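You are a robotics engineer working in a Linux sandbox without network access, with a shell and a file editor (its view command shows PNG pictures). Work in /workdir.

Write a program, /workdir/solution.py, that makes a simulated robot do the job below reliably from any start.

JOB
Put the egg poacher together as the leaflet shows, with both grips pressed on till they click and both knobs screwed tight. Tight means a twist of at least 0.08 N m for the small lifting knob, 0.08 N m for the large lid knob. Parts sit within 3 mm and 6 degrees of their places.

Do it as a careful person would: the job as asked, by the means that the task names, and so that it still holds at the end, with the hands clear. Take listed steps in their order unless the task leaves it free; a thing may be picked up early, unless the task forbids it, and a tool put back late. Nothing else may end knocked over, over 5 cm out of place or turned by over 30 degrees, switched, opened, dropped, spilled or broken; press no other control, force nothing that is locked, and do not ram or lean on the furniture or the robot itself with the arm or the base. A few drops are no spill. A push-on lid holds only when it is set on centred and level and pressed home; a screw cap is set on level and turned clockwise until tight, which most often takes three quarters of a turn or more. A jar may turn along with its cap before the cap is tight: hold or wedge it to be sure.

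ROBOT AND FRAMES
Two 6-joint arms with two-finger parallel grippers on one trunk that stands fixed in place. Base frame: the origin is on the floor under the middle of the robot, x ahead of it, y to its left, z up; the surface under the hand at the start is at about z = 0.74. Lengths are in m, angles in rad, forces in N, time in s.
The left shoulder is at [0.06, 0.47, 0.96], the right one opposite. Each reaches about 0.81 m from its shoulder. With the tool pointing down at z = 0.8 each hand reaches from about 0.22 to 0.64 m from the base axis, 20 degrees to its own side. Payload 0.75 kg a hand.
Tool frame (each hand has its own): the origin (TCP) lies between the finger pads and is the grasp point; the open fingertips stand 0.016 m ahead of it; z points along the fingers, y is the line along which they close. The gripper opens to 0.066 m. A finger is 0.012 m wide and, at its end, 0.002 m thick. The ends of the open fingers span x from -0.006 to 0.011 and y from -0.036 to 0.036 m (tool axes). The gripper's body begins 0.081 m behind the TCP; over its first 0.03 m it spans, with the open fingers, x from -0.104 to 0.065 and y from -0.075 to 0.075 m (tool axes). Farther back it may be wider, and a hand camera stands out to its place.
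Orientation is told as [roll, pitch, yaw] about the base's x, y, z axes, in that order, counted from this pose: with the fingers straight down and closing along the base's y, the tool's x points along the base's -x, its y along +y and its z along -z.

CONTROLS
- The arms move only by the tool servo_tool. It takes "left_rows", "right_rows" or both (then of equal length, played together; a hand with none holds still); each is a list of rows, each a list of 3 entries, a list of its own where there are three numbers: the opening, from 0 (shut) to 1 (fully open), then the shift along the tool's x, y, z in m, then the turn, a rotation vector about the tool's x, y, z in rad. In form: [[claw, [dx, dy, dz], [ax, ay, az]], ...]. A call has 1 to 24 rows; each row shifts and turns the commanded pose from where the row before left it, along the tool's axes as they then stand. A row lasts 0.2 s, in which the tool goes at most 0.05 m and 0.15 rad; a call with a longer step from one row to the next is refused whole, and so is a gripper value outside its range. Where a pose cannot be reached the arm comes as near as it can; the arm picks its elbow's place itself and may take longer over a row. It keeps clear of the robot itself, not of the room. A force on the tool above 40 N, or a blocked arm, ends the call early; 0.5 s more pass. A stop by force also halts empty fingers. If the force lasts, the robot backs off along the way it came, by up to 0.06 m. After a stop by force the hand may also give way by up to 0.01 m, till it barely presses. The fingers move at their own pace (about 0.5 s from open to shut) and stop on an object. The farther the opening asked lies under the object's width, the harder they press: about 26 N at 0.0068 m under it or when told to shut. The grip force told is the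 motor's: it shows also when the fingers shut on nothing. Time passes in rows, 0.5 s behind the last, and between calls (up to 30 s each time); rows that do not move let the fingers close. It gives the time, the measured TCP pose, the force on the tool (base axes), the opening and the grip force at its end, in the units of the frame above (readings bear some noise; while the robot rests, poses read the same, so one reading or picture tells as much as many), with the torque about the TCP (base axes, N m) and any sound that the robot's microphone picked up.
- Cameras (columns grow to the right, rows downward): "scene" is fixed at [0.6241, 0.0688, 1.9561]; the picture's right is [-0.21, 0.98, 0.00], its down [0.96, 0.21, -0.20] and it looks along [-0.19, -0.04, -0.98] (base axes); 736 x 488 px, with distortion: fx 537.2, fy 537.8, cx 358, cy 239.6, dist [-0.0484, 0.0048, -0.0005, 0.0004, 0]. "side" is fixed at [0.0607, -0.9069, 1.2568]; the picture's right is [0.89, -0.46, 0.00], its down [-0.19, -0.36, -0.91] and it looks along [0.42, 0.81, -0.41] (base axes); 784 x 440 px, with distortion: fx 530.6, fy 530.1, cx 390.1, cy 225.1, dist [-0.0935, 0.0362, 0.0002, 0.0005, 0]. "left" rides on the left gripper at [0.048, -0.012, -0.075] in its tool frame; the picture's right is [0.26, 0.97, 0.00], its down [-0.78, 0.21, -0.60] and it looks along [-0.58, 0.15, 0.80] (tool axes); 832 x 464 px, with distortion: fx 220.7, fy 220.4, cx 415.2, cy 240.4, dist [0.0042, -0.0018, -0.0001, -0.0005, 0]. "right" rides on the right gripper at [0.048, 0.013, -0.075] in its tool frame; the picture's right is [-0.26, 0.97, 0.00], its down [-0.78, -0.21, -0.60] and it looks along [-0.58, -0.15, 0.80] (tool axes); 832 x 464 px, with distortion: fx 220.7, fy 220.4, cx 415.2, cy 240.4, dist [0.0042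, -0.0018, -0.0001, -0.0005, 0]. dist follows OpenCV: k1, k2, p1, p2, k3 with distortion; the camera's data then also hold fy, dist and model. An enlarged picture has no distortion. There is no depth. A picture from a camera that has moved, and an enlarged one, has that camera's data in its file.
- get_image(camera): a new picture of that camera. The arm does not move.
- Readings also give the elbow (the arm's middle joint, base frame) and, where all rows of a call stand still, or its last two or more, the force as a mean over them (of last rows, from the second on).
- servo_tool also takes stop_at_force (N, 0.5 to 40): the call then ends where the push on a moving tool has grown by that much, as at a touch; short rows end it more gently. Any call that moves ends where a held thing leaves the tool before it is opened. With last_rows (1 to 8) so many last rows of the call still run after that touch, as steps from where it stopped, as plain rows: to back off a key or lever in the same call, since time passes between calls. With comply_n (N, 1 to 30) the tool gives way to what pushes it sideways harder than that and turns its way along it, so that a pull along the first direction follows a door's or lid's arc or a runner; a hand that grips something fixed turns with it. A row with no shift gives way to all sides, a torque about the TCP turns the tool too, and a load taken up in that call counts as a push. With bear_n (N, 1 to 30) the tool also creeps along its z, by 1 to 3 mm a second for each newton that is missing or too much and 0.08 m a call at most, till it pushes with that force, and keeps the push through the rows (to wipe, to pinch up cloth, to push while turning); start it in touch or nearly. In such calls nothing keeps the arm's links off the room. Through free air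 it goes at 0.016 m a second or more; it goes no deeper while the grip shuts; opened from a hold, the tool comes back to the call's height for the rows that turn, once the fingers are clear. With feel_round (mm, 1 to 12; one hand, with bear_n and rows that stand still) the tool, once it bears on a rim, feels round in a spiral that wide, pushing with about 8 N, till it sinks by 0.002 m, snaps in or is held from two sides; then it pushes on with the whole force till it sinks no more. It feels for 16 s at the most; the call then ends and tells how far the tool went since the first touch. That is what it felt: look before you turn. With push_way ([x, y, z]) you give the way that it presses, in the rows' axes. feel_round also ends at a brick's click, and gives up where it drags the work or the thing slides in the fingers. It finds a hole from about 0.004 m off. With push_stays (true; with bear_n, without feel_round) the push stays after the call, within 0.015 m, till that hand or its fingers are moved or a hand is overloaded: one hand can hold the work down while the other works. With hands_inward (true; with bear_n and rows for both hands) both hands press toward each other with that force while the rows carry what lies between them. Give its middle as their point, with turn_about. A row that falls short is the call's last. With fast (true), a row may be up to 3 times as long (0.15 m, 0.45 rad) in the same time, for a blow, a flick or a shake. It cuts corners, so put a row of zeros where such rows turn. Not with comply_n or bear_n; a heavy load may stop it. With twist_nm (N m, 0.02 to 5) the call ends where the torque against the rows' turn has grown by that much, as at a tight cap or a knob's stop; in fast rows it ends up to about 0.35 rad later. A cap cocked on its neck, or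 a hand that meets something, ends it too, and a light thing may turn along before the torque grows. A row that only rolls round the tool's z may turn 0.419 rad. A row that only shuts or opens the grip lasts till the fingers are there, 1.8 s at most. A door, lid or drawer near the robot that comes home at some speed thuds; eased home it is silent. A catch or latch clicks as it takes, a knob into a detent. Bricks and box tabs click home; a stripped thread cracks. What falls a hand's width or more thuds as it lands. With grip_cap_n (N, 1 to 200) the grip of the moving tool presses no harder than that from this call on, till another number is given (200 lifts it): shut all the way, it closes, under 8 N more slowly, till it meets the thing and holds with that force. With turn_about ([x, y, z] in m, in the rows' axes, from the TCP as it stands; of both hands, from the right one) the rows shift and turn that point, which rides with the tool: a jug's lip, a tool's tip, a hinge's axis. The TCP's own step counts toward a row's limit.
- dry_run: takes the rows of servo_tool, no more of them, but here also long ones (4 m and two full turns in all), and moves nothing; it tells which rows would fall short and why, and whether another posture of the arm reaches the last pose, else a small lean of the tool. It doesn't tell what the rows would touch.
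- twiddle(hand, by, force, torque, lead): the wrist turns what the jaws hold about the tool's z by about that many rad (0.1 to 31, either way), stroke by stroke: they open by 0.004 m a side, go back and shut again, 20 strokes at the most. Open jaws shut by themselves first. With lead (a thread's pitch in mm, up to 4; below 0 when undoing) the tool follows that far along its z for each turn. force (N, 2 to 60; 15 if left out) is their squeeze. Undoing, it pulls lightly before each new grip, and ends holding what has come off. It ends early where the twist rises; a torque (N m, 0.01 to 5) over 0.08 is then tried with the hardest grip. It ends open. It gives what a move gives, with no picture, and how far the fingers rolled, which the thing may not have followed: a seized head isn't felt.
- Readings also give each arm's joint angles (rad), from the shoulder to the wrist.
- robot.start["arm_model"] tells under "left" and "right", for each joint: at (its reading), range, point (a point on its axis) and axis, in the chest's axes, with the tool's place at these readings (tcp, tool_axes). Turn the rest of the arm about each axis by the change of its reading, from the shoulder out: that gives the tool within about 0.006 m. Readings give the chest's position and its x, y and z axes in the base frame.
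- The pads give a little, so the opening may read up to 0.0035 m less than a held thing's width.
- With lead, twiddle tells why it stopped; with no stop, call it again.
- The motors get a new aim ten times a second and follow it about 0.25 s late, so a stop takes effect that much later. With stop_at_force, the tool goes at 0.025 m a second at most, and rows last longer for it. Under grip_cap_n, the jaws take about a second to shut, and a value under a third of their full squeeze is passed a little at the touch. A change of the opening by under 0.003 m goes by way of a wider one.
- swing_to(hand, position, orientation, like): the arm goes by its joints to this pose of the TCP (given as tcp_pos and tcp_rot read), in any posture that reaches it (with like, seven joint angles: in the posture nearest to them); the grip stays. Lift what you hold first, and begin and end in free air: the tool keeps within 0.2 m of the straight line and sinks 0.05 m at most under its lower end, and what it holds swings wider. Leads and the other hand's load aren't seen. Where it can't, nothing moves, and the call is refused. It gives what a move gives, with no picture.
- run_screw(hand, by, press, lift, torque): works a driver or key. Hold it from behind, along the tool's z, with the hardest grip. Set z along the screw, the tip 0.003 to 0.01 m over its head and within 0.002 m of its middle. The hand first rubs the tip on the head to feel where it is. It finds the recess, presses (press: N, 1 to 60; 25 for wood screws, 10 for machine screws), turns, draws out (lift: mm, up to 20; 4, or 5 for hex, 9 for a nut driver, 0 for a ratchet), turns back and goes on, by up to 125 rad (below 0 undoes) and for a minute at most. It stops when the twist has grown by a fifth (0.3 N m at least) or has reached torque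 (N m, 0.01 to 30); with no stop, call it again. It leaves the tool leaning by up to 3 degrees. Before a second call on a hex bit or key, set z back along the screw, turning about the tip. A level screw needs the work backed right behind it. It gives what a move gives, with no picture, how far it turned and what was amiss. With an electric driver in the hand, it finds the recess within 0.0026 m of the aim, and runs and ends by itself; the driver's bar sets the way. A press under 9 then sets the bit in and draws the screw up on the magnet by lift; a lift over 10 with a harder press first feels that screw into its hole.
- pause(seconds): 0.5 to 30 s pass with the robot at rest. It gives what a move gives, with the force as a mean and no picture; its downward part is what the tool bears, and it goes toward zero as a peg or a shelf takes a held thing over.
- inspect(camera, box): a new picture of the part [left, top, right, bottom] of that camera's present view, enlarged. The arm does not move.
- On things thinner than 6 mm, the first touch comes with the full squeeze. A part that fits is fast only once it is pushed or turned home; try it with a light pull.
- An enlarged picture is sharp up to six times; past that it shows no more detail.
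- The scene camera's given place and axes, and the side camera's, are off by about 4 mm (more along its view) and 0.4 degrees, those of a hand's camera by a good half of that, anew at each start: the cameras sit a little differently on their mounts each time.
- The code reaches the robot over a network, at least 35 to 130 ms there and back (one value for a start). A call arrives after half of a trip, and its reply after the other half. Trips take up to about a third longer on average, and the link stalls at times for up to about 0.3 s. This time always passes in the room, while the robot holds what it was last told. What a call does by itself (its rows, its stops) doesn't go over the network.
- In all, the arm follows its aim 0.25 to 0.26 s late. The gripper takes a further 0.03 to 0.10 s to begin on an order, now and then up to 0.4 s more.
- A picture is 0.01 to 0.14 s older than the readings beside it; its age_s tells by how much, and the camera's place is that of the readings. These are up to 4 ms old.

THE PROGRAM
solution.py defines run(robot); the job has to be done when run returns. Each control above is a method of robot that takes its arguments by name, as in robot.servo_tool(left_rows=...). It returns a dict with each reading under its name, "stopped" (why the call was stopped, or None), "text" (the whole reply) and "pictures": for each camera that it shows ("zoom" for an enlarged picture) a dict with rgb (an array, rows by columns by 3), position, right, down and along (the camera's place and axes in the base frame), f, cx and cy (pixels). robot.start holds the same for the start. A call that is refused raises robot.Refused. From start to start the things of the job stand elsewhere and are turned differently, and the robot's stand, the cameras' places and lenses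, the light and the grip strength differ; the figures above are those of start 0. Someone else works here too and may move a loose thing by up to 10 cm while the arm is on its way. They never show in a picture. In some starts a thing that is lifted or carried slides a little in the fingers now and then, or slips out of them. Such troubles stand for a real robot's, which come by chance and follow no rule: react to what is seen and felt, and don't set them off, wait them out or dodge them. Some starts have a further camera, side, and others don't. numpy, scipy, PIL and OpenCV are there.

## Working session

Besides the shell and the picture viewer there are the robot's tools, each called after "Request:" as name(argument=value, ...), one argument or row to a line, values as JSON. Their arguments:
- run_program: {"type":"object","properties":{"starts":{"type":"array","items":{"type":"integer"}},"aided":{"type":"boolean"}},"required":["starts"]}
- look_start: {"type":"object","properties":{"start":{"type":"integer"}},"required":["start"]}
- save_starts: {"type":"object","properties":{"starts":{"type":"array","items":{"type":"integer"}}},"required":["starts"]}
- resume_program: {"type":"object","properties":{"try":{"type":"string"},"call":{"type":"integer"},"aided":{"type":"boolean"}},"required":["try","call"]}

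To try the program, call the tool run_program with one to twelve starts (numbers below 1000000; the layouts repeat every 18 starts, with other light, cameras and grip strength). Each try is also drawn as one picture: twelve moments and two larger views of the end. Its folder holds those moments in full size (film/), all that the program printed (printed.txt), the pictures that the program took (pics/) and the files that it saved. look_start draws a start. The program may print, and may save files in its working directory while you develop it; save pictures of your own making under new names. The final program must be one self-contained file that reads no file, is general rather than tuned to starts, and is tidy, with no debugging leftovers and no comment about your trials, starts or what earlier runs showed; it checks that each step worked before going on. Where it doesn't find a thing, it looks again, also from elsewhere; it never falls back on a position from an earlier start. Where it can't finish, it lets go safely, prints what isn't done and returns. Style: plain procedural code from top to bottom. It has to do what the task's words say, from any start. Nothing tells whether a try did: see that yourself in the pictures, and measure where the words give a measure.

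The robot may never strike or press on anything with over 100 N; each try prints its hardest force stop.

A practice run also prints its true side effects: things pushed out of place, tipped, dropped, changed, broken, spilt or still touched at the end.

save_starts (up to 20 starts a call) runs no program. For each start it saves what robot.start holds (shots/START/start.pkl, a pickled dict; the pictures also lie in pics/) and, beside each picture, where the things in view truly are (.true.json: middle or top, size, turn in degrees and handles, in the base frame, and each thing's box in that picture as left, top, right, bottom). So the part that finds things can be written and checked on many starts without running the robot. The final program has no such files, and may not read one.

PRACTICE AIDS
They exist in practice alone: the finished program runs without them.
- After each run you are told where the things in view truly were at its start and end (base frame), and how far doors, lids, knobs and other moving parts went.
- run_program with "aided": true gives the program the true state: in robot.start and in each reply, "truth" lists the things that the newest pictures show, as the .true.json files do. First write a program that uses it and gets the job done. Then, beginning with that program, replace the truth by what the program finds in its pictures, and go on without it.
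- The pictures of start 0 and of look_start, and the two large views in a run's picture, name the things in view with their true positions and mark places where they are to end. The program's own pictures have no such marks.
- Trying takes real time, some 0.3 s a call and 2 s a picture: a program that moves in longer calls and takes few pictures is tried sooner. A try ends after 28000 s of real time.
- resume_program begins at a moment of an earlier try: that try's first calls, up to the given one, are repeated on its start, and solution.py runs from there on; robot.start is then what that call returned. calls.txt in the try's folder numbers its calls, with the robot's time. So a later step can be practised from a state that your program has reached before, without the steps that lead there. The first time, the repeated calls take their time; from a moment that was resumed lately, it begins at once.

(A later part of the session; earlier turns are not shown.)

```bash
cd /workdir && cat src/f_motion.py src/g_plan.py
```

```text
# ---------------------------------------------------------------- moving

STIFFNESS = np.array([43.0, 265.0, 227.0, 40.0, 37.0, 10.4])
FULL_REACH = 0.59
ROW_SHIFT, ROW_TURN = 0.049, 0.148
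TRAVEL_Z = 0.925
ROOM_WIDTH = 0.6

drive = {}


def start_drive(robot):
    """Keeps for each hand its aim and opening, which way its joints last turned and how they hang off their aim."""
    drive.update(robot=robot, heard="", lenses={camera: make_shot(camera, robot.start["pictures"][camera])
                                                for camera in ("scene", *HANDS)})
    for hand in HANDS:
        drive[hand] = {"aim": read_pose(robot.start, hand), "opening": FULL_OPENING, "way": np.zeros(6),
                       "hang": np.zeros(6), "touching": False}


def tool_pose(place, yaw=0.0, lean=(0.0, 0.0)):
    return frame(place, turn([*lean, 0]) @ turn_z(yaw) @ TOOL_DOWN)


def tool_numbers(hand, pose):
    """Place, yaw and lean of a tool pose; the yaw is counted so that the wrist never passes its stop."""
    axis = np.cross(UP, -pose[:3, 2])
    lean = unit(axis) * np.arctan2(length(axis), -pose[2, 2])
    joints = solve_arm(hand, pose)
    near = joints[0] - joints[5] - joints[3] * np.cos(joints[4])
    return np.r_[pose[:3, 3], near + wrapped(heading(turn(-lean) @ pose[:3, :3] @ TOOL_DOWN) - near), lean[:2]]


def straight_path(hand, start, end, step):
    a, b = tool_numbers(hand, start), tool_numbers(hand, end)
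    count = int(max(length((b - a)[:3]) / step, length((b - a)[3:]) / 0.13)) + 1
    return [tool_pose(c[:3], c[3], c[4:]) for c in np.linspace(a, b, count + 1)[1:]]


def within_reach(hand, pose):
    wrist = wrist_offset(hand, pose)
    excess = length(wrist[:2]) - np.sqrt(FULL_REACH ** 2 - wrist[2] ** 2)
    return shifted(pose, -max(excess, 0) * unit(wrist * [1, 1, 0]))


def play(hand, aims, opening=None, **options):
    """Sets the opening, if one is given, and then sends the hand's aim through these poses."""
    state, still = drive[hand], [[0.0] * 3, [0.0] * 3]
    rows = [] if opening is None else [still]
    state["opening"] = state["opening"] if opening is None else min(opening, FULL_OPENING)
    for aim in aims:
        change = gap(state["aim"], aim)
        count = int(max(length(change[:3]) / ROW_SHIFT, length(change[3:]) / ROW_TURN)) + 1
        for _ in range(count):
            rows.append((change.reshape(2, 3) / count @ state["aim"][:3, :3]).tolist())
            state["aim"] = nudged(state["aim"], change / count)
    rows = [[float(state["opening"] / FULL_OPENING), *row] for row in rows + [still]]
    for first in range(0, len(rows), 24):
        reply = drive["robot"].servo_tool(**options, **{hand + "_rows": rows[first:first + 24]})
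        take_reading(reply)
        drive["heard"] += "".join(line for line in reply["text"].splitlines() if "heard" in line)
        if reply["stopped"]:
            state.update(aim=read_pose(reply, hand), way=np.zeros(6), touching=True)
            if "torque grew" not in reply["stopped"]:
                raise Mishap(reply["stopped"])
            break
    return reply


def joint_lags(hand, joints):
    """How far each joint trails its aim under the arm's weight, and how much farther by friction while it turns."""
    load = abs(joint_loads(hand, joints)[1])
    return np.array([0, -1.7, 0.9, 0, -0.5, 0]) * load * DEG, np.array([0.2, 0.1 + 0.72 * load, 0.28, 0.06, 0.04, 0.1]) * DEG


def follow(hand, track, push=None, **options):
    """Leads the joints along a track, aiming past it by what weight, friction and a downward push (N) take up."""
    state, joints, aims = drive[hand], belief["joints"][hand], []
    if not state["touching"]:
        sag, friction = joint_lags(hand, joints)
        state["hang"] = wrapped(solve_arm(hand, state["aim"]) - joints) - sag - friction * state["way"]
    for before, after in zip([joints] + track, track):
        state["way"] = np.clip(state["way"] + (after - before) / (0.04 * DEG), -1, 1)
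        sag, friction = joint_lags(hand, after)
        give = arm_jacobian(hand, after)[2] * (push or 0) / STIFFNESS
        aims.append(arm_chain(hand, after + state["hang"] + sag + friction * state["way"] - give)[2])
    state["touching"] = push is not None
    return play(hand, aims, **options)


def joint_change(hand, goal, point):
    """How to turn the joints to reach the goal, best at this point of the world.

    The three big joints stick, so the wrist does the work wherever they would have to turn back only a little.
    """
    joints = belief["joints"][hand]
    change = joints_for(hand, goal) - joints
    stuck = (change * drive[hand]["way"] <= 0) & (np.abs(change) < [0.2 * DEG, 0.12 * DEG, 0.8 * DEG, 0, 0, 0])
    slope = np.diag([1, 1, 0.7, 0.04, 0.04, 0.04]) @ lever(point - goal[:3, 3]) @ arm_jacobian(hand, joints + change)
    change[~stuck] += np.linalg.lstsq(np.r_[slope[:, ~stuck], 0.02 * np.eye(6)[:, ~stuck]],
                                      np.r_[slope[:, stuck] @ change[stuck], np.zeros(6)], rcond=None)[0]
    return change * ~stuck


def go(hand, goal, step=0.03, point=None, **options):
    joints = belief["joints"][hand]
    end = joints + joint_change(hand, goal, goal[:3, 3] if point is None else point)
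    path = straight_path(hand, arm_chain(hand, joints)[2], arm_chain(hand, end)[2], step)
    return follow(hand, [solve_arm(hand, pose) for pose in path], **options)


def settle(hand, goal, tolerance, point=None):
    """Goes to the goal and corrects until the point, which rides with the hand, is within the tolerance."""
    point = goal[:3, 3] if point is None else point
    for _ in range(6):
        miss, change = carry(pose_of(hand) @ inverse(goal), point) - point, gap(pose_of(hand), goal)
        if length(miss * [1, 1, 0.7]) < tolerance and length(change[3:]) < 1.5 * DEG or push_felt(hand) > 12:
            break
        go(hand, goal if length(miss) > 4 * MM else nudged(pose_of(hand), 0.7 * change), 0.012, point)


def off_walls(pose):
    if "board" not in known():
        return pose
    sides = carry(pose, hand_solids(FULL_OPENING)["corners"])[..., 1] - place_of("board")[1]
    return shifted(pose, [0, min(ROOM_WIDTH - sides.max(), 0) + max(-ROOM_WIDTH - sides.min(), 0), 0])


def travel(hand, goal, height=TRAVEL_Z, **options):
    """Rises till the tool is at this height, crosses over and comes down to the goal."""
    start, goal = pose_of(hand), within_reach(hand, goal)
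    first, second = (within_reach(hand, shifted(pose, max(height - pose[2, 3], 0) * UP)) for pose in (start, goal))
    rise, cross, sink = (straight_path(hand, a, b, 0.035) if length(gap(a, b)) > 0.1 * MM else []
                         for a, b in ((start, first), (first, second), (second, goal)))
    return follow(hand, [joints_for(hand, pose) for pose in [*rise, *map(off_walls, cross), *sink]], **options)


def park(hand, place=(0.2, 0.3, 1.02)):
    place = np.array(place) * [1, SIDE[hand], 1]
    x, y, _ = place - SHOULDER[hand]
    if length(place_of(hand) - place) > 0.03:
        travel(hand, tool_pose(place, np.arctan2(y, x)), 0.96)


def grip_width(hand):
    return belief["reading"][hand + "_grip_width"]


def push_felt(hand):
    return belief["reading"][hand + "_force"][2]


def look(camera):
    return make_shot(camera, drive["robot"].get_image(camera=camera)["pictures"][camera])


def look_closely(camera, point, radius):
    """An enlarged picture of what is within the radius around a point."""
    lens = drive["lenses"][camera]
    middle = carry(inverse(pose_of(lens["camera"])), point)
    size = np.clip(2 * radius * lens["focal"][1] / max(middle[2], MM) / lens["size"][1], 1 / 6, 0.9) * lens["size"]
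    corner = np.clip(project(lens, middle) - size / 2, 0, lens["size"] - size)
    reply = drive["robot"].inspect(camera=camera, box=[int(edge) for edge in (*corner, *(corner + size))])
    return make_shot(camera, reply["pictures"]["zoom"])


def close_up(camera, name, pose):
    form = SHAPES[KIND[name]]
    return look_closely(camera, carry(pose, form["middle"]), form["radius"] + 0.015)


# ---------------------------------------------------------------- choosing a hand and a hold

FINGERTIP = np.array([3.4, 0, 15.5]) * MM
EASY, USABLE = 4, 40
PAN_REACH = 0.72
LID_DOME = lathe([(115, 21), (90, 33), (60, 42), (30, 47), (10, 48)])

# How each kind of part is held when it stands upright, lies on its side (its x up) or is upside down:
# the x and z of the fingers' ends in its frame and its width there (mm), and the yaws that the hand may have.
ROUND, ACROSS, ALONG = range(0, 360, 15), (-90, 90), (0, 180)
HOLDS = {"pan": [(120.5, 53, 7, ACROSS)],
         "plate": [(0, 3.9, 19.6, ROUND)],
         "lid": [(0, 49.3, 21.6, ROUND)],
         "grip": [(0, 6, 26, ACROSS), (-3, 11, 22, ACROSS), (0, 16, 26, ACROSS)],
         "cup": [(31, 34, 3.7, ACROSS), (31, 34, 3.7, ACROSS), (0, 25, 57.5, ALONG)],
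         "small knob": [(0, 12, 26, ROUND), (-6, 16, 26, ALONG), (0, 21, 26, ALONG)],
         "large knob": [(0, 12.5, 40, ROUND), (-6, 17, 40, ALONG), (0, 23, 40, ALONG)]}

# The tilts (degrees) from which a part that is let go comes to rest in each of these three ways.
RESTS = {"plate": [(0,)], "lid": [(0,)], "grip": [(0, 40), (90, 122), (180,)], "cup": [(0, 45, -45), (), (164,)],
         "small knob": [(0, 15), (90, -90), (180,)], "large knob": [(0, 15), (90, -90), (180,)]}

CELL = 3 * MM
MAP_CORNER, MAP_SIZE = np.array([0.0, -0.75]), np.array([330, 500])


def surface_points(lathes, blocks, spacing=5 * MM):
    points = []
    for part in lathes:
        for radius, height in part["points"]:
            angles = np.linspace(0, 2 * np.pi, int(2 * np.pi * radius / spacing) + 2)
            points.append(part["at"] + np.c_[radius * np.cos(angles), radius * np.sin(angles), height + 0 * angles])
    for part in blocks:
        corners = part["corners"] + 0.8 * part["rounding"] * BLOCK_SIGNS
        points += [np.linspace(corners[a], corners[b], int(length(corners[a] - corners[b]) / spacing) + 2)
                   for a, b, _, _ in BLOCK_EDGES]
    return np.concatenate(points)


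SURFACES = {kind: surface_points([*form["lathes"]] + [LID_DOME] * (kind == "lid"), form["blocks"])
            for kind, form in SHAPES.items()}


def sheet_points(corners, spacing):
    """Points all over a face with four corners, given row by row."""
    a, b, c, d = np.asarray(corners, float)
    across, down = (int(max(length(q - p), length(s - r)) / spacing) + 2 for p, q, r, s in ((a, b, c, d), (a, c, b, d)))
    return np.linspace(np.linspace(a, b, across), np.linspace(c, d, across), down).reshape(-1, 3)


@functools.lru_cache
def skin(kind):
    """Points all over a part, dense enough to fill the cells of the relief."""
    form, spacing, points = SHAPES[kind], 0.7 * CELL, []
    for part in [*form["lathes"]] + [LID_DOME] * (kind == "lid"):
        profile = [point for a, b in zip(part["points"], part["points"][1:])
                   for point in np.linspace(a, b, int(length(b - a) / spacing) + 2)]
        points.append(surface_points([dict(part, points=profile)], [], spacing))
        for hole in part["holes"]:
            points[-1] = points[-1][length(points[-1][:, :2] - np.array(hole) * MM) > HOLE_RADIUS * MM]
    for part in form["blocks"]:
        points += [sheet_points((part["corners"] + part["rounding"] * BLOCK_SIGNS)[face], spacing) for face in BLOCK_FACES]
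    return np.concatenate(points)


def standing(*skipped):
    """The known things that no hand holds, but for the skipped ones and what they carry."""
    apart = [*skipped] + [rider for name in (*HANDS, *skipped) for rider in riders(name)]
    return [name for name in known() if name not in apart]


def cells(points):
    index = np.clip(np.rint((points[..., :2] - MAP_CORNER) / CELL), 0, MAP_SIZE - 1).astype(int)
    return index[..., 0], index[..., 1]


def relief(names, widening):
    """A map of the height of the table with these things on it, their edges moved out (or in) by so many cells."""
    heights = np.full(MAP_SIZE, TABLE_Z)
    for name in names:
        points = carry(pose_of(name), skin(KIND[name]))
        np.maximum.at(heights, cells(points), BOARD_Z if name == "board" else points[:, 2])
    brush = cv2.getStructuringElement(cv2.MORPH_ELLIPSE, 2 * (2 * abs(widening) + 1,))
    return (cv2.dilate if widening > 0 else cv2.erode)(heights, brush)


def obstacles(*skipped):
    """Points on the parts, the robot's stand, the leaflet and what may stand beside the table; and the relief."""
    x, y, _ = place_of("board")
    room = [grid((0.08, 0.18), (-0.6, 0.6), 0.835),
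            np.r_[grid([x + 0.19], (y - 0.3, y + 0.3), TABLE_Z), grid([x + 0.29], (y - 0.3, y + 0.3), 0.99)]]
    room += [np.r_[grid((0.1, 0.75), [wall], TABLE_Z), grid((0.1, 0.75), [wall], 1.04)]
             for wall in (y - ROOM_WIDTH, y + ROOM_WIDTH)]
    points = [sheet_points(corners, 0.018) for corners in room]
    points += [carry(pose_of(name), SURFACES[KIND[name]]) for name in standing(*skipped)]
    return np.concatenate(points), relief(standing(*skipped), -2)


def clearance(pose, width, around):
    """How far the fingers, and how far the rest of a hand at this pose, stay from the obstacles around."""
    points, solids = carry(inverse(pose), around[0]), hand_solids(width)
    points = points[np.abs(points + 0.1 * UP).max(1) < 0.13]
    corners = carry(pose, solids["corners"])
    room = np.minimum((solids["normals"] @ points.T - solids["offsets"][..., None]).max(1).min(1, initial=1),
                      np.min(corners[..., 2] - around[1][cells(corners)], 1))
    return room[solids["tracked"]].min(), room[~solids["tracked"]].min()


def strain(hand, pose):
    """How awkward a pose is for the arm: 0 is easy, and 1 is as far as it should go."""
    joints, wrist = solve_arm(hand, pose) - belief["value"][hand][:6], wrist_offset(hand, pose)
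    stop = np.minimum(joints - JOINT_LOW, JOINT_HIGH - joints).min()
    return max(0, (length(wrist) - 0.53) / 0.055, 1.3 - stop / (30 * DEG), 1.6 - joints[4] / (20 * DEG),
               (0.22 - length(wrist[:2])) / 0.1, abs(joints[3]) / (40 * DEG) - 1.5)


def backed(pose, distance):
    """The tool's pose drawn back as nearly straight up as its fingers allow."""
    return shifted(pose, distance * unit(UP - pose[2, 1] * pose[:3, 1]))


def pose_cost(hand, pose, width, around, hover):
    """How bad it is to come down to this pose from the hover height; below 1 is good."""
    if pose[2, 2] > -0.3 or length(wrist_offset(hand, pose)) > FULL_REACH:
        return np.inf
    worst = max(strain(hand, pose), strain(hand, backed(pose, hover)) - 0.15)
    if worst > 1.15:
        return np.inf
    tips, body = clearance(pose, width, around)
    tight = max(0, 1.3 - tips / (3 * MM), 1.3 - body / (14 * MM))
    return worst ** 2 + tight ** 2 + 60 * max(worst - 1, tight - 1, 0)


def posture(name):
    """0 if the part stands upright, 1 if it lies on its side, 2 if it is upside down."""
    quarters = tilt(pose_of(name)) / (np.pi / 2)
    return 0 if name in LARGE else 2 * round(quarters / 2) if name in CUPS else round(quarters)


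def width_of(name):
    holder = belief["holder"][name]
    return drive[holder]["load width"] if holder in HANDS else HOLDS[KIND[name]][posture(name)][2] * MM


def hold_pose(kind, yaw, pitch, quarters=0):
    """The tool's pose in the frame of a part that it holds; with a positive pitch it leans to its camera's side."""
    (x, z, _, _), upright = HOLDS[kind][quarters], turn([0, quarters * np.pi / 2, 0])
    axes = upright @ turn_z(yaw) @ TOOL_DOWN @ turn([0, -pitch, 0])
    return frame(([x, 0, z] + 5 * abs(np.sin(pitch)) * upright[:, 2]) * MM - axes @ FINGERTIP, axes)


def hold_choices(name):
    """Each hand and hold in which the part can be moved now, with what that hold costs by itself."""
    if belief["holder"][name] in HANDS:
        return [(belief["holder"][name], inverse(belief["value"][name]), 0)]
    kind, quarters = KIND[name], posture(name)
    return [(hand, hold_pose(kind, yaw * DEG, pitch * DEG, quarters), (pitch / 60) ** 2)
            for hand in HANDS for yaw in HOLDS[kind][quarters][3] for pitch in range(-30, 60, 5)]


def hold_costs(name, holds, poses, spare):
    """The cost of each hold (columns) with the part at each pose (rows) and the fingers opened by spare."""
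    around, width, costs = obstacles(name), width_of(name) + spare, {}

    def cost(hand, pose):
        key = (hand, *np.round(pose[:3].ravel(), 3))
        if key not in costs:
            costs[key] = pose_cost(hand, pose, width, around, 0.04)
        return costs[key]

    return np.array([[cost(hand, pose @ hold) + own for hand, hold, own in holds] for pose in poses])


def usable_holds(name):
    """The holds in which the part can be taken from where it is, with what that costs."""
    holds = hold_choices(name)
    if belief["holder"][name] in HANDS:
        return holds
    costs = hold_costs(name, holds, [pose_of(name)], 2 * MM if belief["holder"][name] else 8 * MM)[0]
    return [(hand, hold, cost) for (hand, hold, _), cost in zip(holds, costs) if cost < USABLE]


def plan_move(name, goals, biases=0):
    """The best way to bring a part to one of several poses: its cost, the hand, the hold and that pose's index."""
    holds = usable_holds(name)
    if not holds:
        return np.inf, None, None, None
    costs = hold_costs(name, holds, goals, 4 * MM)
    index, choice = np.unravel_index(np.argmin(costs + np.reshape(biases, (-1, 1))), costs.shape)
    return costs[index, choice], *holds[choice][:2], index


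def free_spots(name):
    """Places on the board with room for the part, the roomiest first."""
    free = np.uint8(relief(standing(name), 1) < BOARD_Z + MM)
    spots, chosen = carry(pose_of("board"), grid(np.linspace(-0.11, 0.07, 7), np.linspace(-0.38, 0.38, 27))), []
    rooms = cv2.distanceTransform(free, cv2.DIST_L2, 5)[cells(spots)] * CELL - SHAPES[KIND[name]]["radius"]
    for index in np.argsort(-rooms):
        if not chosen or rooms[index] > 5 * MM and length(spots[index] - spots[chosen]).min() > 0.07:
            chosen.append(index)
    return [(*spots[index, :2], BOARD_Z) for index in chosen[:8]]


def rest_poses(name, tilts):
    """Poses with these tilts in which the part can be let go just over the board."""
    rests = [frame(axes=turn([0, -tip * DEG, 0])) for tip in tilts]
    for rest in rests:
        rest[2, 3] = 2 * MM * (tilt(rest) > 0) - carry(rest, SURFACES[KIND[name]])[:, 2].min()
        if belief["holder"][name] in HANDS:
            ends = FINGERTIP + grid((-5 * MM, 5 * MM), np.array([-0.5, 0.5]) * (width_of(name) + 8 * MM))
            rest[2, 3] += np.clip(2.5 * MM - carry(rest @ inverse(belief["value"][name]), ends)[:, 2].min(), 0, 0.01)
    return [frame(spot, turn_z(yaw * DEG)) @ rest for spot in free_spots(name) for yaw in range(0, 360, 30)
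            for rest in rests]


def plan_rest(name, seats=()):
    """The best way to put a part on the board: more upright than now, or else where it can be taken on to a seat.

    Returns its cost, the hand, the hold and the pose in which to let go.
    """
    rests, onward = RESTS[KIND[name]], 0
    if posture(name):
        seats = rest_poses(name, sum(rests[:posture(name)], ()))
        cost, hand, hold, index = plan_move(name, seats, [2 * tilt(seat) for seat in seats])
        if cost < 3 * EASY:
            return cost, hand, hold, seats[index]
    held = belief["holder"][name] in HANDS
    goals = rest_poses(name, sum(rests, ()) if held else rests[posture(name)][:1])
    if seats and not held:
        holds = hold_choices(name)
        costs = hold_costs(name, holds, seats, 4 * MM).min(0)
        holds = [(*holds[index][:2], costs[index]) for index in np.argsort(costs)[:12]]
        onward = hold_costs(name, holds, goals, 8 * MM).min(1).clip(max=USABLE)
    cost, hand, hold, index = plan_move(name, goals, onward + np.array([4 * tilt(goal) for goal in goals]))
    return cost, hand, hold, goals[index or 0]


def crowding(name, shifts):
    """For each shift of a part, how many of its points would then lie under, over or close beside other parts."""
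    heights, points = relief(standing(name, "board"), 2), carry(pose_of(name), SURFACES[KIND[name]])
    floor = max(points[:, 2].min(), TABLE_Z) + 1.5 * MM
    return np.array([np.sum(heights[cells(points + shift)] > floor) for shift in shifts])


def in_pan(name):
    return length((place_of(name) - place_of("pan"))[:2]) < 0.11


def way_out(name):
    """The shifts that lift a part, first drawing it away from what it could catch on."""
    shifts = grid(*2 * [5 * MM * np.arange(-15, 16)])
    slide = shifts[np.argmin(crowding(name, shifts) + length(shifts) / (3 * MM))]
    return [slide + 5 * MM * UP, 0.02 * UP] if slide.any() and not in_pan(name) else [0.02 * UP]


def plan_slide():
    """How to slide the pan to where both arms reach it well: the cost, the hand, its hold on the rim and the shift."""
    def distance(shift):
        return np.max([length((place_of("pan") + shift - SHOULDER[hand])[..., :2]) for hand in HANDS], 0)

    shifts, plans = grid(*2 * [0.01 * np.arange(-10, 11)]), [(np.inf, None, None, None)]
    if distance(0) > PAN_REACH:
        blocked = np.maximum(crowding("pan", shifts), crowding("pan", shifts / 2)) > crowding("pan", [0])
        shift = shifts[np.argmin(distance(shifts).clip(min=PAN_REACH - 0.03) + 0.1 * length(shifts) + blocked)]
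        around, spins = obstacles(), np.outer([-DEG, DEG], [45, 70, 90, 110, 135]).ravel()
        for (hand, hold, own), spin in itertools.product(hold_choices("pan"), spins):
            if distance(shift) < distance(0) - 0.01 and not riders(hand):
                hold = frame(axes=turn_z(spin)) @ hold
                pose = pose_of("pan") @ hold
                cost = sum(pose_cost(hand, shifted(pose, way), 0.025, around, 0.04) for way in (0, shift))
                plans.append((cost + own + length(np.cross(pose[:3, 1], unit(shift))), hand, hold, shift))
    return min(plans, key=lambda plan: plan[0])


def plan_view(name, way):
    """The best hand and tool pose for a look at a part from this direction, and the cost."""
    around, marks, plans = obstacles(), carry(pose_of(name), SURFACES[KIND[name]][::7]), []
    for hand, yaw, lean in itertools.product(HANDS, np.radians(range(0, 360, 20)), (0, 0.5)):
        mount = belief["value"][hand + " camera"]
        axes = turn_z(yaw) @ TOOL_DOWN @ turn([0, -lean, 0])
        pose = frame(marks.mean(0) + 0.19 * unit(way) - axes @ mount[:3, 3], axes)
        seen = carry(inverse(pose @ mount), marks)
        unseen = np.any(np.abs(seen[:, :2]) > seen[:, 2:] * [1.3, 0.85], 1) | shape_hides(
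            fingers(FULL_OPENING), mount[:3, 3], carry(inverse(pose), marks), 3 * MM)
        plans.append((pose_cost(hand, pose, FULL_OPENING, around, 0) + 8 * unseen.mean()
                      + 0.1 * length(solve_arm(hand, pose) - belief["joints"][hand]), hand, pose))
    return min(plans, key=lambda plan: plan[0])


def plan_strokes(name):
    """The longest stroke that turns a mounted knob: the hand, its pitch, and its yaw at the start and at the end."""
    around, width, centre, plans = obstacles(name), width_of(name) + 14 * MM, frame(place_of(name)), []
    for hand, pitch in itertools.product(HANDS, np.radians(range(15, 60, 5))):
        toward = place_of(name) - SHOULDER[hand]
        yaws = np.arctan2(toward[1], toward[0]) + np.radians(range(75, -76, -5))
        free = [pose_cost(hand, centre @ hold_pose(name, yaw, pitch), width, around, 0) < 1.1 for yaw in yaws]
        for good, group in itertools.groupby(zip(free, yaws), lambda pair: pair[0]):
            span = [yaw for _, yaw in group]
            plans += [(span[0] - span[-1] - 0.9 * pitch, hand, pitch, span[0], span[-1])] * int(good and len(span) > 6)
    if not plans:
        raise Mishap(f"no hand can turn the {name}")
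    return max(plans)[1:]
```

```bash
cd /workdir && cat src/a_base.py src/d_filter.py devtail.py d.sh
```

```text
"""Puts the egg poacher together: grips, cup plate, lifting knob, six cups, lid, lid knob.

The parts are found by fitting their outlines to pictures. One Kalman filter holds the poses of the parts and
cameras and the errors of both arms, so that every picture from a hand also tells where that hand truly is.
"""
import collections
import functools
import itertools

import cv2
import numpy as np
from scipy.linalg import block_diag, eigh
from scipy.spatial.transform import Rotation

cv2.setNumThreads(1)

MM = 0.001
DEG = np.pi / 180
UP = np.array([0.0, 0.0, 1.0])
HANDS = ("left", "right")
SIDE = {"left": 1, "right": -1}
OTHER = {"left": "right", "right": "left"}
TABLE_Z = 0.740
BOARD_Z = 0.752
TIPPED = 45 * DEG


class Mishap(Exception):
    """Something is not as the step expects it."""


# ---------------------------------------------------------------- poses

def turn(vector):
    return cv2.Rodrigues(np.asarray(vector, float))[0]


def turn_z(angle):
    return turn([0, 0, angle])


def turn_vector(matrix):
    return Rotation.from_matrix(matrix).as_rotvec()


def frame(place=(0, 0, 0), axes=np.eye(3)):
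    pose = np.eye(4)
    pose[:3, :3], pose[:3, 3] = axes, place
    return pose


def inverse(pose):
    return frame(-pose[:3, :3].T @ pose[:3, 3], pose[:3, :3].T)


def carry(pose, points):
    return np.asarray(points) @ pose[:3, :3].T + pose[:3, 3]


def nudged(pose, change):
    """The pose shifted by change[:3] and turned about its own origin by change[3:]."""
    return frame(pose[:3, 3] + change[:3], turn(change[3:]) @ pose[:3, :3])


def shifted(pose, shift):
    return frame(pose[:3, 3] + shift, pose[:3, :3])


def gap(pose, goal):
    """The change that nudges pose to goal."""
    return np.r_[goal[:3, 3] - pose[:3, 3], turn_vector(goal[:3, :3] @ pose[:3, :3].T)]


def lever(offset):
    """Maps a small change at one point of a body to the same change at a point that lies offset away."""
    matrix = np.eye(6)
    matrix[:3, 3:] = [[0, offset[2], -offset[1]], [-offset[2], 0, offset[0]], [offset[1], -offset[0], 0]]
    return matrix


def length(vectors):
    return np.linalg.norm(vectors, axis=-1)


def unit(vectors):
    return vectors / np.maximum(length(vectors), 1e-12)[..., None]


def wrapped(angle, period=2 * np.pi):
    return (angle + period / 2) % period - period / 2


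def heading(pose):
    return np.arctan2(pose[1, 0] - pose[0, 1], pose[0, 0] + pose[1, 1])


def tilt(pose):
    return np.arccos(np.clip(pose[2, 2], -1, 1))


def level(pose):
    return frame(pose[:3, 3], turn_z(heading(pose)))


def grid(xs, ys, z=0.0):
    return np.array([(x, y, z) for x in xs for y in ys])


# ---------------------------------------------------------------- what is believed about the world

CUPS = [f"cup {n}" for n in range(1, 7)]
GRIPS = ["grip 1", "grip 2"]
KNOBS = ["small knob", "large knob"]
LARGE = ["pan", "plate", "lid"]
FASTENED = GRIPS + KNOBS
THINGS = ["board"] + LARGE + GRIPS + CUPS + KNOBS
KIND = {name: name.rstrip(" 123456") for name in THINGS}

# An arm's errors, six numbers each: its joints' offsets, their sag, and a rest at the tool that changes as it moves.
OFFSET_SPREAD = np.array([1.0, 1.5, 2.0, 2.5, 2.5, 3.0]) * DEG
SAG_SPREAD = np.array([0.01, 0.25, 0.25, 0.2, 0.2, 0.1]) * DEG
REST_SPREAD = np.repeat([0.4 * MM, 0.12 * DEG], 3)

SIZES = {name: 6 for name in THINGS + ["scene", "left camera", "right camera", "left base", "right base"]}
SIZES.update(left=18, right=18)
SLOT = {name: slice(end - size, end) for (name, size), end in zip(SIZES.items(), np.cumsum(list(SIZES.values())))}
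COUNT = sum(SIZES.values())

# How far a thing may stray unseen: standing loose, when it is gripped or let go, and sliding in the fingers.
LOOSE = np.array([2 * MM, 2 * MM, 0.2 * MM, 0.1 * DEG, 0.1 * DEG, 2 * DEG])
HANDLED = np.repeat([1.2 * MM, 2.5 * DEG], 3)
SLIDING = np.array([3 * MM, 0.3 * MM, 3 * MM, 1 * DEG, 6 * DEG, 1 * DEG])

belief = {}


def start_belief(start):
    belief.update(value={}, holder=dict.fromkeys(THINGS), cov=np.zeros((COUNT, COUNT)), lost={}, missed=set(),
                  felt={}, reading=start, joints={hand: read_joints(start, hand) for hand in HANDS})
    believe("scene", camera_pose(start["pictures"]["scene"]), [5 * MM, 5 * MM, 10 * MM] + [0.5 * DEG] * 3)
    for hand in HANDS:
        mount = inverse(read_pose(start, hand)) @ camera_pose(start["pictures"][hand])
        believe(hand + " camera", mount, [2.5 * MM] * 3 + [0.25 * DEG] * 3, hand)
        believe(hand + " base", frame(SHOULDER[hand]), [4 * MM] * 3 + [0.25 * DEG] * 3)
        believe(hand, np.zeros(18), np.r_[OFFSET_SPREAD, SAG_SPREAD, REST_SPREAD])
        # The joints' errors turn the tool by degrees but shift it by millimetres only.
        filter_update(locate(hand)[1][:3], np.zeros(3), np.full(3, 7 * MM))


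def believe(name, value, spread, holder=None):
    """Starts afresh on one entry. The pose of a thing with a holder counts in that hand's or part's frame."""
    belief["value"][name], belief["holder"][name] = value, holder
    belief["cov"][SLOT[name]] = 0
    belief["cov"][:, SLOT[name]] = 0
    doubt(name, spread)


def doubt(name, spread):
    belief["cov"][SLOT[name], SLOT[name]] += np.diag(np.square(spread))


def doubt_turn(name, spread):
    """Allows for a part having turned about its own axis."""
    belief["cov"][SLOT[name], SLOT[name]][3:, 3:] += np.outer(*2 * [spread * belief["value"][name][:3, 2]])


def snapshot():
    return {key: belief[key].copy() for key in ("value", "holder", "cov")}


def recall(saved):
    belief.update({key: entry.copy() for key, entry in saved.items()})


def known(names=THINGS):
    return [name for name in names if name in belief["value"]]


def forget(name):
    belief["lost"][name] = pose_of(name)
    belief["holder"][name] = None
    del belief["value"][name]


def riders(name):
    """All that a hand or a part carries, directly or not."""
    return [rider for other in known() if belief["holder"][other] == name for rider in (other, *riders(other))]


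def take_reading(reading):
    """Takes new joint readings; the farther an arm has gone, the less is known of the rest of its error."""
    belief["reading"] = reading
    for hand in HANDS:
        joints = read_joints(reading, hand)
        keep = 0.93 * np.exp(-length(joints - belief["joints"][hand]))
        rest = slice(SLOT[hand].stop - 6, SLOT[hand].stop)
        belief["joints"][hand] = joints
        belief["value"][hand] = belief["value"][hand] * np.repeat([1, 1, keep], 6)
        belief["cov"][rest] *= keep
        belief["cov"][:, rest] *= keep
        belief["cov"][rest, rest] += np.diag(REST_SPREAD ** 2) * (1 - keep ** 2)


def joint_loads(hand, joints):
    """How hard the arm's weight turns each joint, as a share of the most that it can."""
    points, ways, tool = arm_chain(hand, joints)
    masses = [(1, 0.8, (points[1] + 2 * points[2]) / 3), (2, 0.75, (points[2] + points[3]) / 2),
              (5, 0.6, carry(tool, [-0.015, 0, -0.1]))]
    torques = [sum(mass * np.cross(at - point, -UP) @ way for last, mass, at in masses if last >= joint)
               for joint, (point, way) in enumerate(zip(points, ways))]
    return np.array(torques) / [1, 0.85, 0.35, 0.06, 0.06, 0.009]


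def joint_errors(hand, joints):
    errors = belief["value"][hand]
    return errors[:6] + errors[6:12] * joint_loads(hand, joints)


def base_error(hand):
    return belief["value"][hand + " base"] @ frame(-SHOULDER[hand])


def locate_tool(hand):
    joints = belief["joints"][hand]
    bent = joints + joint_errors(hand, joints)
    pose = nudged(base_error(hand) @ arm_chain(hand, bent)[2], belief["value"][hand][12:])
    slope, jacobian = np.zeros((6, COUNT)), arm_jacobian(hand, bent)
    slope[:, SLOT[hand]] = np.c_[jacobian, jacobian * joint_loads(hand, joints), np.eye(6)]
    slope[:, SLOT[hand + " base"]] = lever(pose[:3, 3] - SHOULDER[hand])
    return pose, slope


def joints_for(hand, pose):
    """What the joints read when the tool truly is at this pose."""
    bent = solve_arm(hand, inverse(base_error(hand)) @ nudged(pose, -belief["value"][hand][12:]))
    return bent - joint_errors(hand, bent)


def locate(name):
    """The pose of a hand, camera or thing in the world, and how it changes with the filter's numbers."""
    if name in HANDS:
        return locate_tool(name)
    pose, slope, axes = belief["value"][name], np.zeros((6, COUNT)), np.eye(3)
    if belief["holder"][name]:
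        holder, slope = locate(belief["holder"][name])
        pose, axes = holder @ pose, holder[:3, :3]
        slope = lever(pose[:3, 3] - holder[:3, 3]) @ slope
    slope[:, SLOT[name]] = np.kron(np.eye(2), axes)
    return pose, slope


def pose_of(name):
    return locate(name)[0]


def place_of(name):
    return pose_of(name)[:3, 3]


def hand_over(name, holder, spread):
    """From now on the part rides with this hand or part, or with none."""
    pose, slope = locate(name)
    if holder:
        base, base_slope = locate(holder)
        slope = np.kron(np.eye(2), base[:3, :3].T) @ (slope - lever(pose[:3, 3] - base[:3, 3]) @ base_slope)
        pose = inverse(base) @ pose
    mapping = np.eye(COUNT)
    mapping[SLOT[name]] = slope
    belief["cov"] = mapping @ belief["cov"] @ mapping.T
    belief["value"][name], belief["holder"][name] = pose, holder
    doubt(name, spread)


def changed(values, change):
    return {name: value + change[SLOT[name]] if name in HANDS else nudged(value, change[SLOT[name]])
            for name, value in values.items()}


def filter_gain(slope, weight):
    """The gain for measurements of slope @ state whose inverse covariance is weight."""
    spread = belief["cov"] @ slope.T
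    return np.linalg.solve((np.eye(len(slope)) + weight @ slope @ spread).T, spread.T).T


def filter_narrow(gain, slope, weight):
    cov = belief["cov"] - gain @ weight @ slope @ belief["cov"]
    belief["cov"] = (cov + cov.T) / 2


def filter_update(slope, misses, spread):
    weight = np.diag(1 / np.square(spread))
    gain = filter_gain(slope, weight)
    belief["value"] = changed(belief["value"], gain @ weight @ misses)
    filter_narrow(gain, slope, weight)




# ---- development wrapper
import pickle, time, traceback, os, copy
np.set_printoptions(precision=2, suppress=True, linewidth=200)
UN = np.repeat([MM, DEG], 3)
DEV = {"n": 0, "truth": []}
TK={'poaching pan':'pan','cup plate':'plate','poaching cup':'cup','poacher lid':'lid','pan grip':'grip','small lifting knob':'small knob','large lid knob':'large knob','long beech board':'board'}
def dbg(*a):
    with open("dbg.txt", "a") as f: print("[%d %.0fs]" % (DEV["n"], belief["reading"]["time_s"] if belief else 0), *a, file=f)
def _pack(r):
    r = dict(r)
    if r.get("pictures"): r["pictures"] = {k: dict(p, rgb=cv2.imencode(".png", p["rgb"])[1]) for k, p in r["pictures"].items()}
    return r
class Proxy:
    def __init__(s, robot):
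        s.robot, s.start, s.Refused = robot, robot.start, robot.Refused
        s.f = open("rec.pkl", "wb"); pickle.dump(("start", {}, _pack(robot.start)), s.f)
    def __getattr__(s, name):
        def call(**kw):
            DEV["n"] += 1
            r = getattr(s.robot, name)(**kw)
            pickle.dump((name, kw, _pack(r)), s.f); s.f.flush()
            extra = [x for x in r["text"].split("\n") if not x.startswith(("left_", "right_", "chest", "time", "taken", "left joints allow", "right joints allow", "stops so far", "stopped")) and "of its own" not in x]
            if extra or r["stopped"]: dbg("  >>", name, r["stopped"], extra)
            if r.get("pictures") and "truth" in r: DEV["truth"] = r["truth"]
            return r
        return call
def truth_init(truth):
    for t in truth:
        n = [n for n in THINGS if KIND[n] == TK[t['name']] and n not in belief["value"]][0]
        R = turn_z((t['yaw']+90*('board' in t['name']))*DEG) @ turn([0, np.pi/2*(t['tilt'] == 90), 0]); loose = 0 < t['tilt'] < 80
        T = frame(np.array(t['centre']) - R @ UP*t['size'][2]/2, R)
        if t['tilt'] == 0: T[2, 3] = t['foot_top_z'][0]
        believe(n, T, [1*MM+loose*4*MM]*2+[(3 if loose else 0.3)*MM]+[(5 if loose else 0.1)*DEG]*2+[1*DEG])
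def rep(tag,h,n,goal): dbg(tag,'d',np.round(gap(goal,pose_of(n))/UN,1),'F',belief['reading'][h+'_force'],belief['reading'][h+'_ft_torque'],'w',grip_width(h))
def zoomat(cam,p,size):
    robot=drive['robot']
    if cam not in DEV: DEV[cam]=robot.get_image(camera=cam)['pictures'][cam]
    pic=DEV[cam]; sh=make_shot('scene',pic); q=carry(inverse(camera_pose(pic)),p); c=project(sh,q); r=size/q[2]*sh['focal'][0]*np.array([1.5,1])
    robot.inspect(camera=cam,box=[int(x) for x in np.r_[np.maximum(c-r,0),np.minimum(c+r,sh['size'])]])
def calibrate(robot):
    start_belief(robot.start); start_drive(robot); truth_init(robot.start['truth'])
    for h in HANDS: observe(make_shot(h,robot.start['pictures'][h]),THINGS[1:]+[h])
    for h in HANDS: park(h)
    for h in HANDS:
        for p,y in(([0.4,0.3,0.92],0.6),([0.42,0.2,0.9],-2.0)):
            travel(h,tool_pose(np.array(p)*[1,SIDE[h],1],y*SIDE[h]),0.9); glance(h)
        park(h)
def checkpoint(name):
    state = dict(belief={k: v for k, v in belief.items() if k != "reading"}, drive={k: v for k, v in drive.items() if k != "robot"})
    pickle.dump(state, open("ck_%s.pkl" % name, "wb")); dbg("CHECKPOINT", name, "call", DEV["n"])
def restore(robot, path, n=0):
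    DEV["n"] = n
    state = pickle.load(open(path, "rb")); belief["missed"] = set(); belief["felt"] = {}; belief.update(state["belief"], reading=robot.start); drive.update(state["drive"], robot=robot); take_reading(robot.start)
def save_overlay(shot, lines, label):
    im = np.uint8(255*(shot['image'][:, :, ::-1]/255).clip(0, 1)**0.75).copy()
    for n, l in lines.items():
        for p, w in zip(l['pixels'], l['on edge']):
            cv2.circle(im, tuple(np.int32(p*16)), 10, (0, 255, 0) if w > 0.25 else (255, 0, 255), -1, cv2.LINE_AA, 4)
    os.makedirs("ov", exist_ok=True); cv2.imwrite("ov/%03d.jpg" % DEV["n"], im, [1, 92])
_observe = observe
def observe(shot, names):
    before = {n: pose_of(n) for n in names}; L = _observe(shot, names)
    dbg("  obs", shot["camera"][:5].strip() + "Z" * (not shot["dist"].any()), "; ".join("%s %.2f/%d" % (n, l["on edge"].mean(), 10*l["share"]) + (" d%s" % np.round(gap(before[n], pose_of(n))/UN, 1) if np.abs(gap(before[n], pose_of(n))/UN).max() > 0.8 else "") for n, l in L.items()))
    save_overlay(shot, L, "")
    return L
_persist = persist
def persist(step, *names):
    dbg("STEP", step.__name__, *names); checkpoint("%s%s" % (step.__name__, "".join(names).replace(" ", "")))
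    if step.__name__ in globals().get("STOP_AT", ()): raise Mishap("dev stop")
    return _persist(step, *names)
def resume_at(robot, run, ck, n):
    import glob
    restore(robot, glob.glob('/workdir/runs/%s/ck_%s.pkl' % (run, ck))[0], n)
    k = [i for i, e in enumerate(STEPS) if e[1].__name__ + "".join(e[2:]).replace(" ", "") == ck][0]
    try:
        for e in STEPS[k:]: persist(*e[1:])
    except Mishap as m: print(m)
    clear_hands()
_run = run
def run(robot):
    t = time.time(); c = time.process_time()
    try: _run(Proxy(robot))
    except Exception: dbg(traceback.format_exc()); print(traceback.format_exc()[-600:])
    try: dbg("FINAL", "; ".join("%s %s" % (n, np.round(seat_miss(n) / UN[1:5], 1)) for n in THINGS[2:] if mounted(n)), "skew %.1f" % (plate_skew() / DEG))
    except Exception: pass
    dbg("END real %.0f cpu %.0f" % (time.time()-t, time.process_time()-c))
#!/bin/bash
# d.sh 014:1 [dir]: compact debug log;  K=regex keeps only those things in obs lines
sed -E 's/ +/ /g; s/\[ /[/g; s/ \]/]/g; s/ camera//; s/(cup|grip) ([0-9])/\1\2/g; s/small knob/sk/g; s/large knob/lk/g; s/-0\.([] ])/0\1/g; s/([0-9])\.([] ])/\1\2/g' ${2:-/workdir/runs}/${1/:/_start}/dbg.txt | grep -v CHECKPOINT | python3 -c "
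import sys,re,os
K=os.environ.get('K','.')
for l in sys.stdin:
    m=re.match(r'(.* obs \w+ )(.*)',l)
    if m: l=m[1]+'; '.join(p for p in m[2].split('; ') if re.match(K,p))
    print(l.rstrip()[:240])
" 2>/dev/null
```

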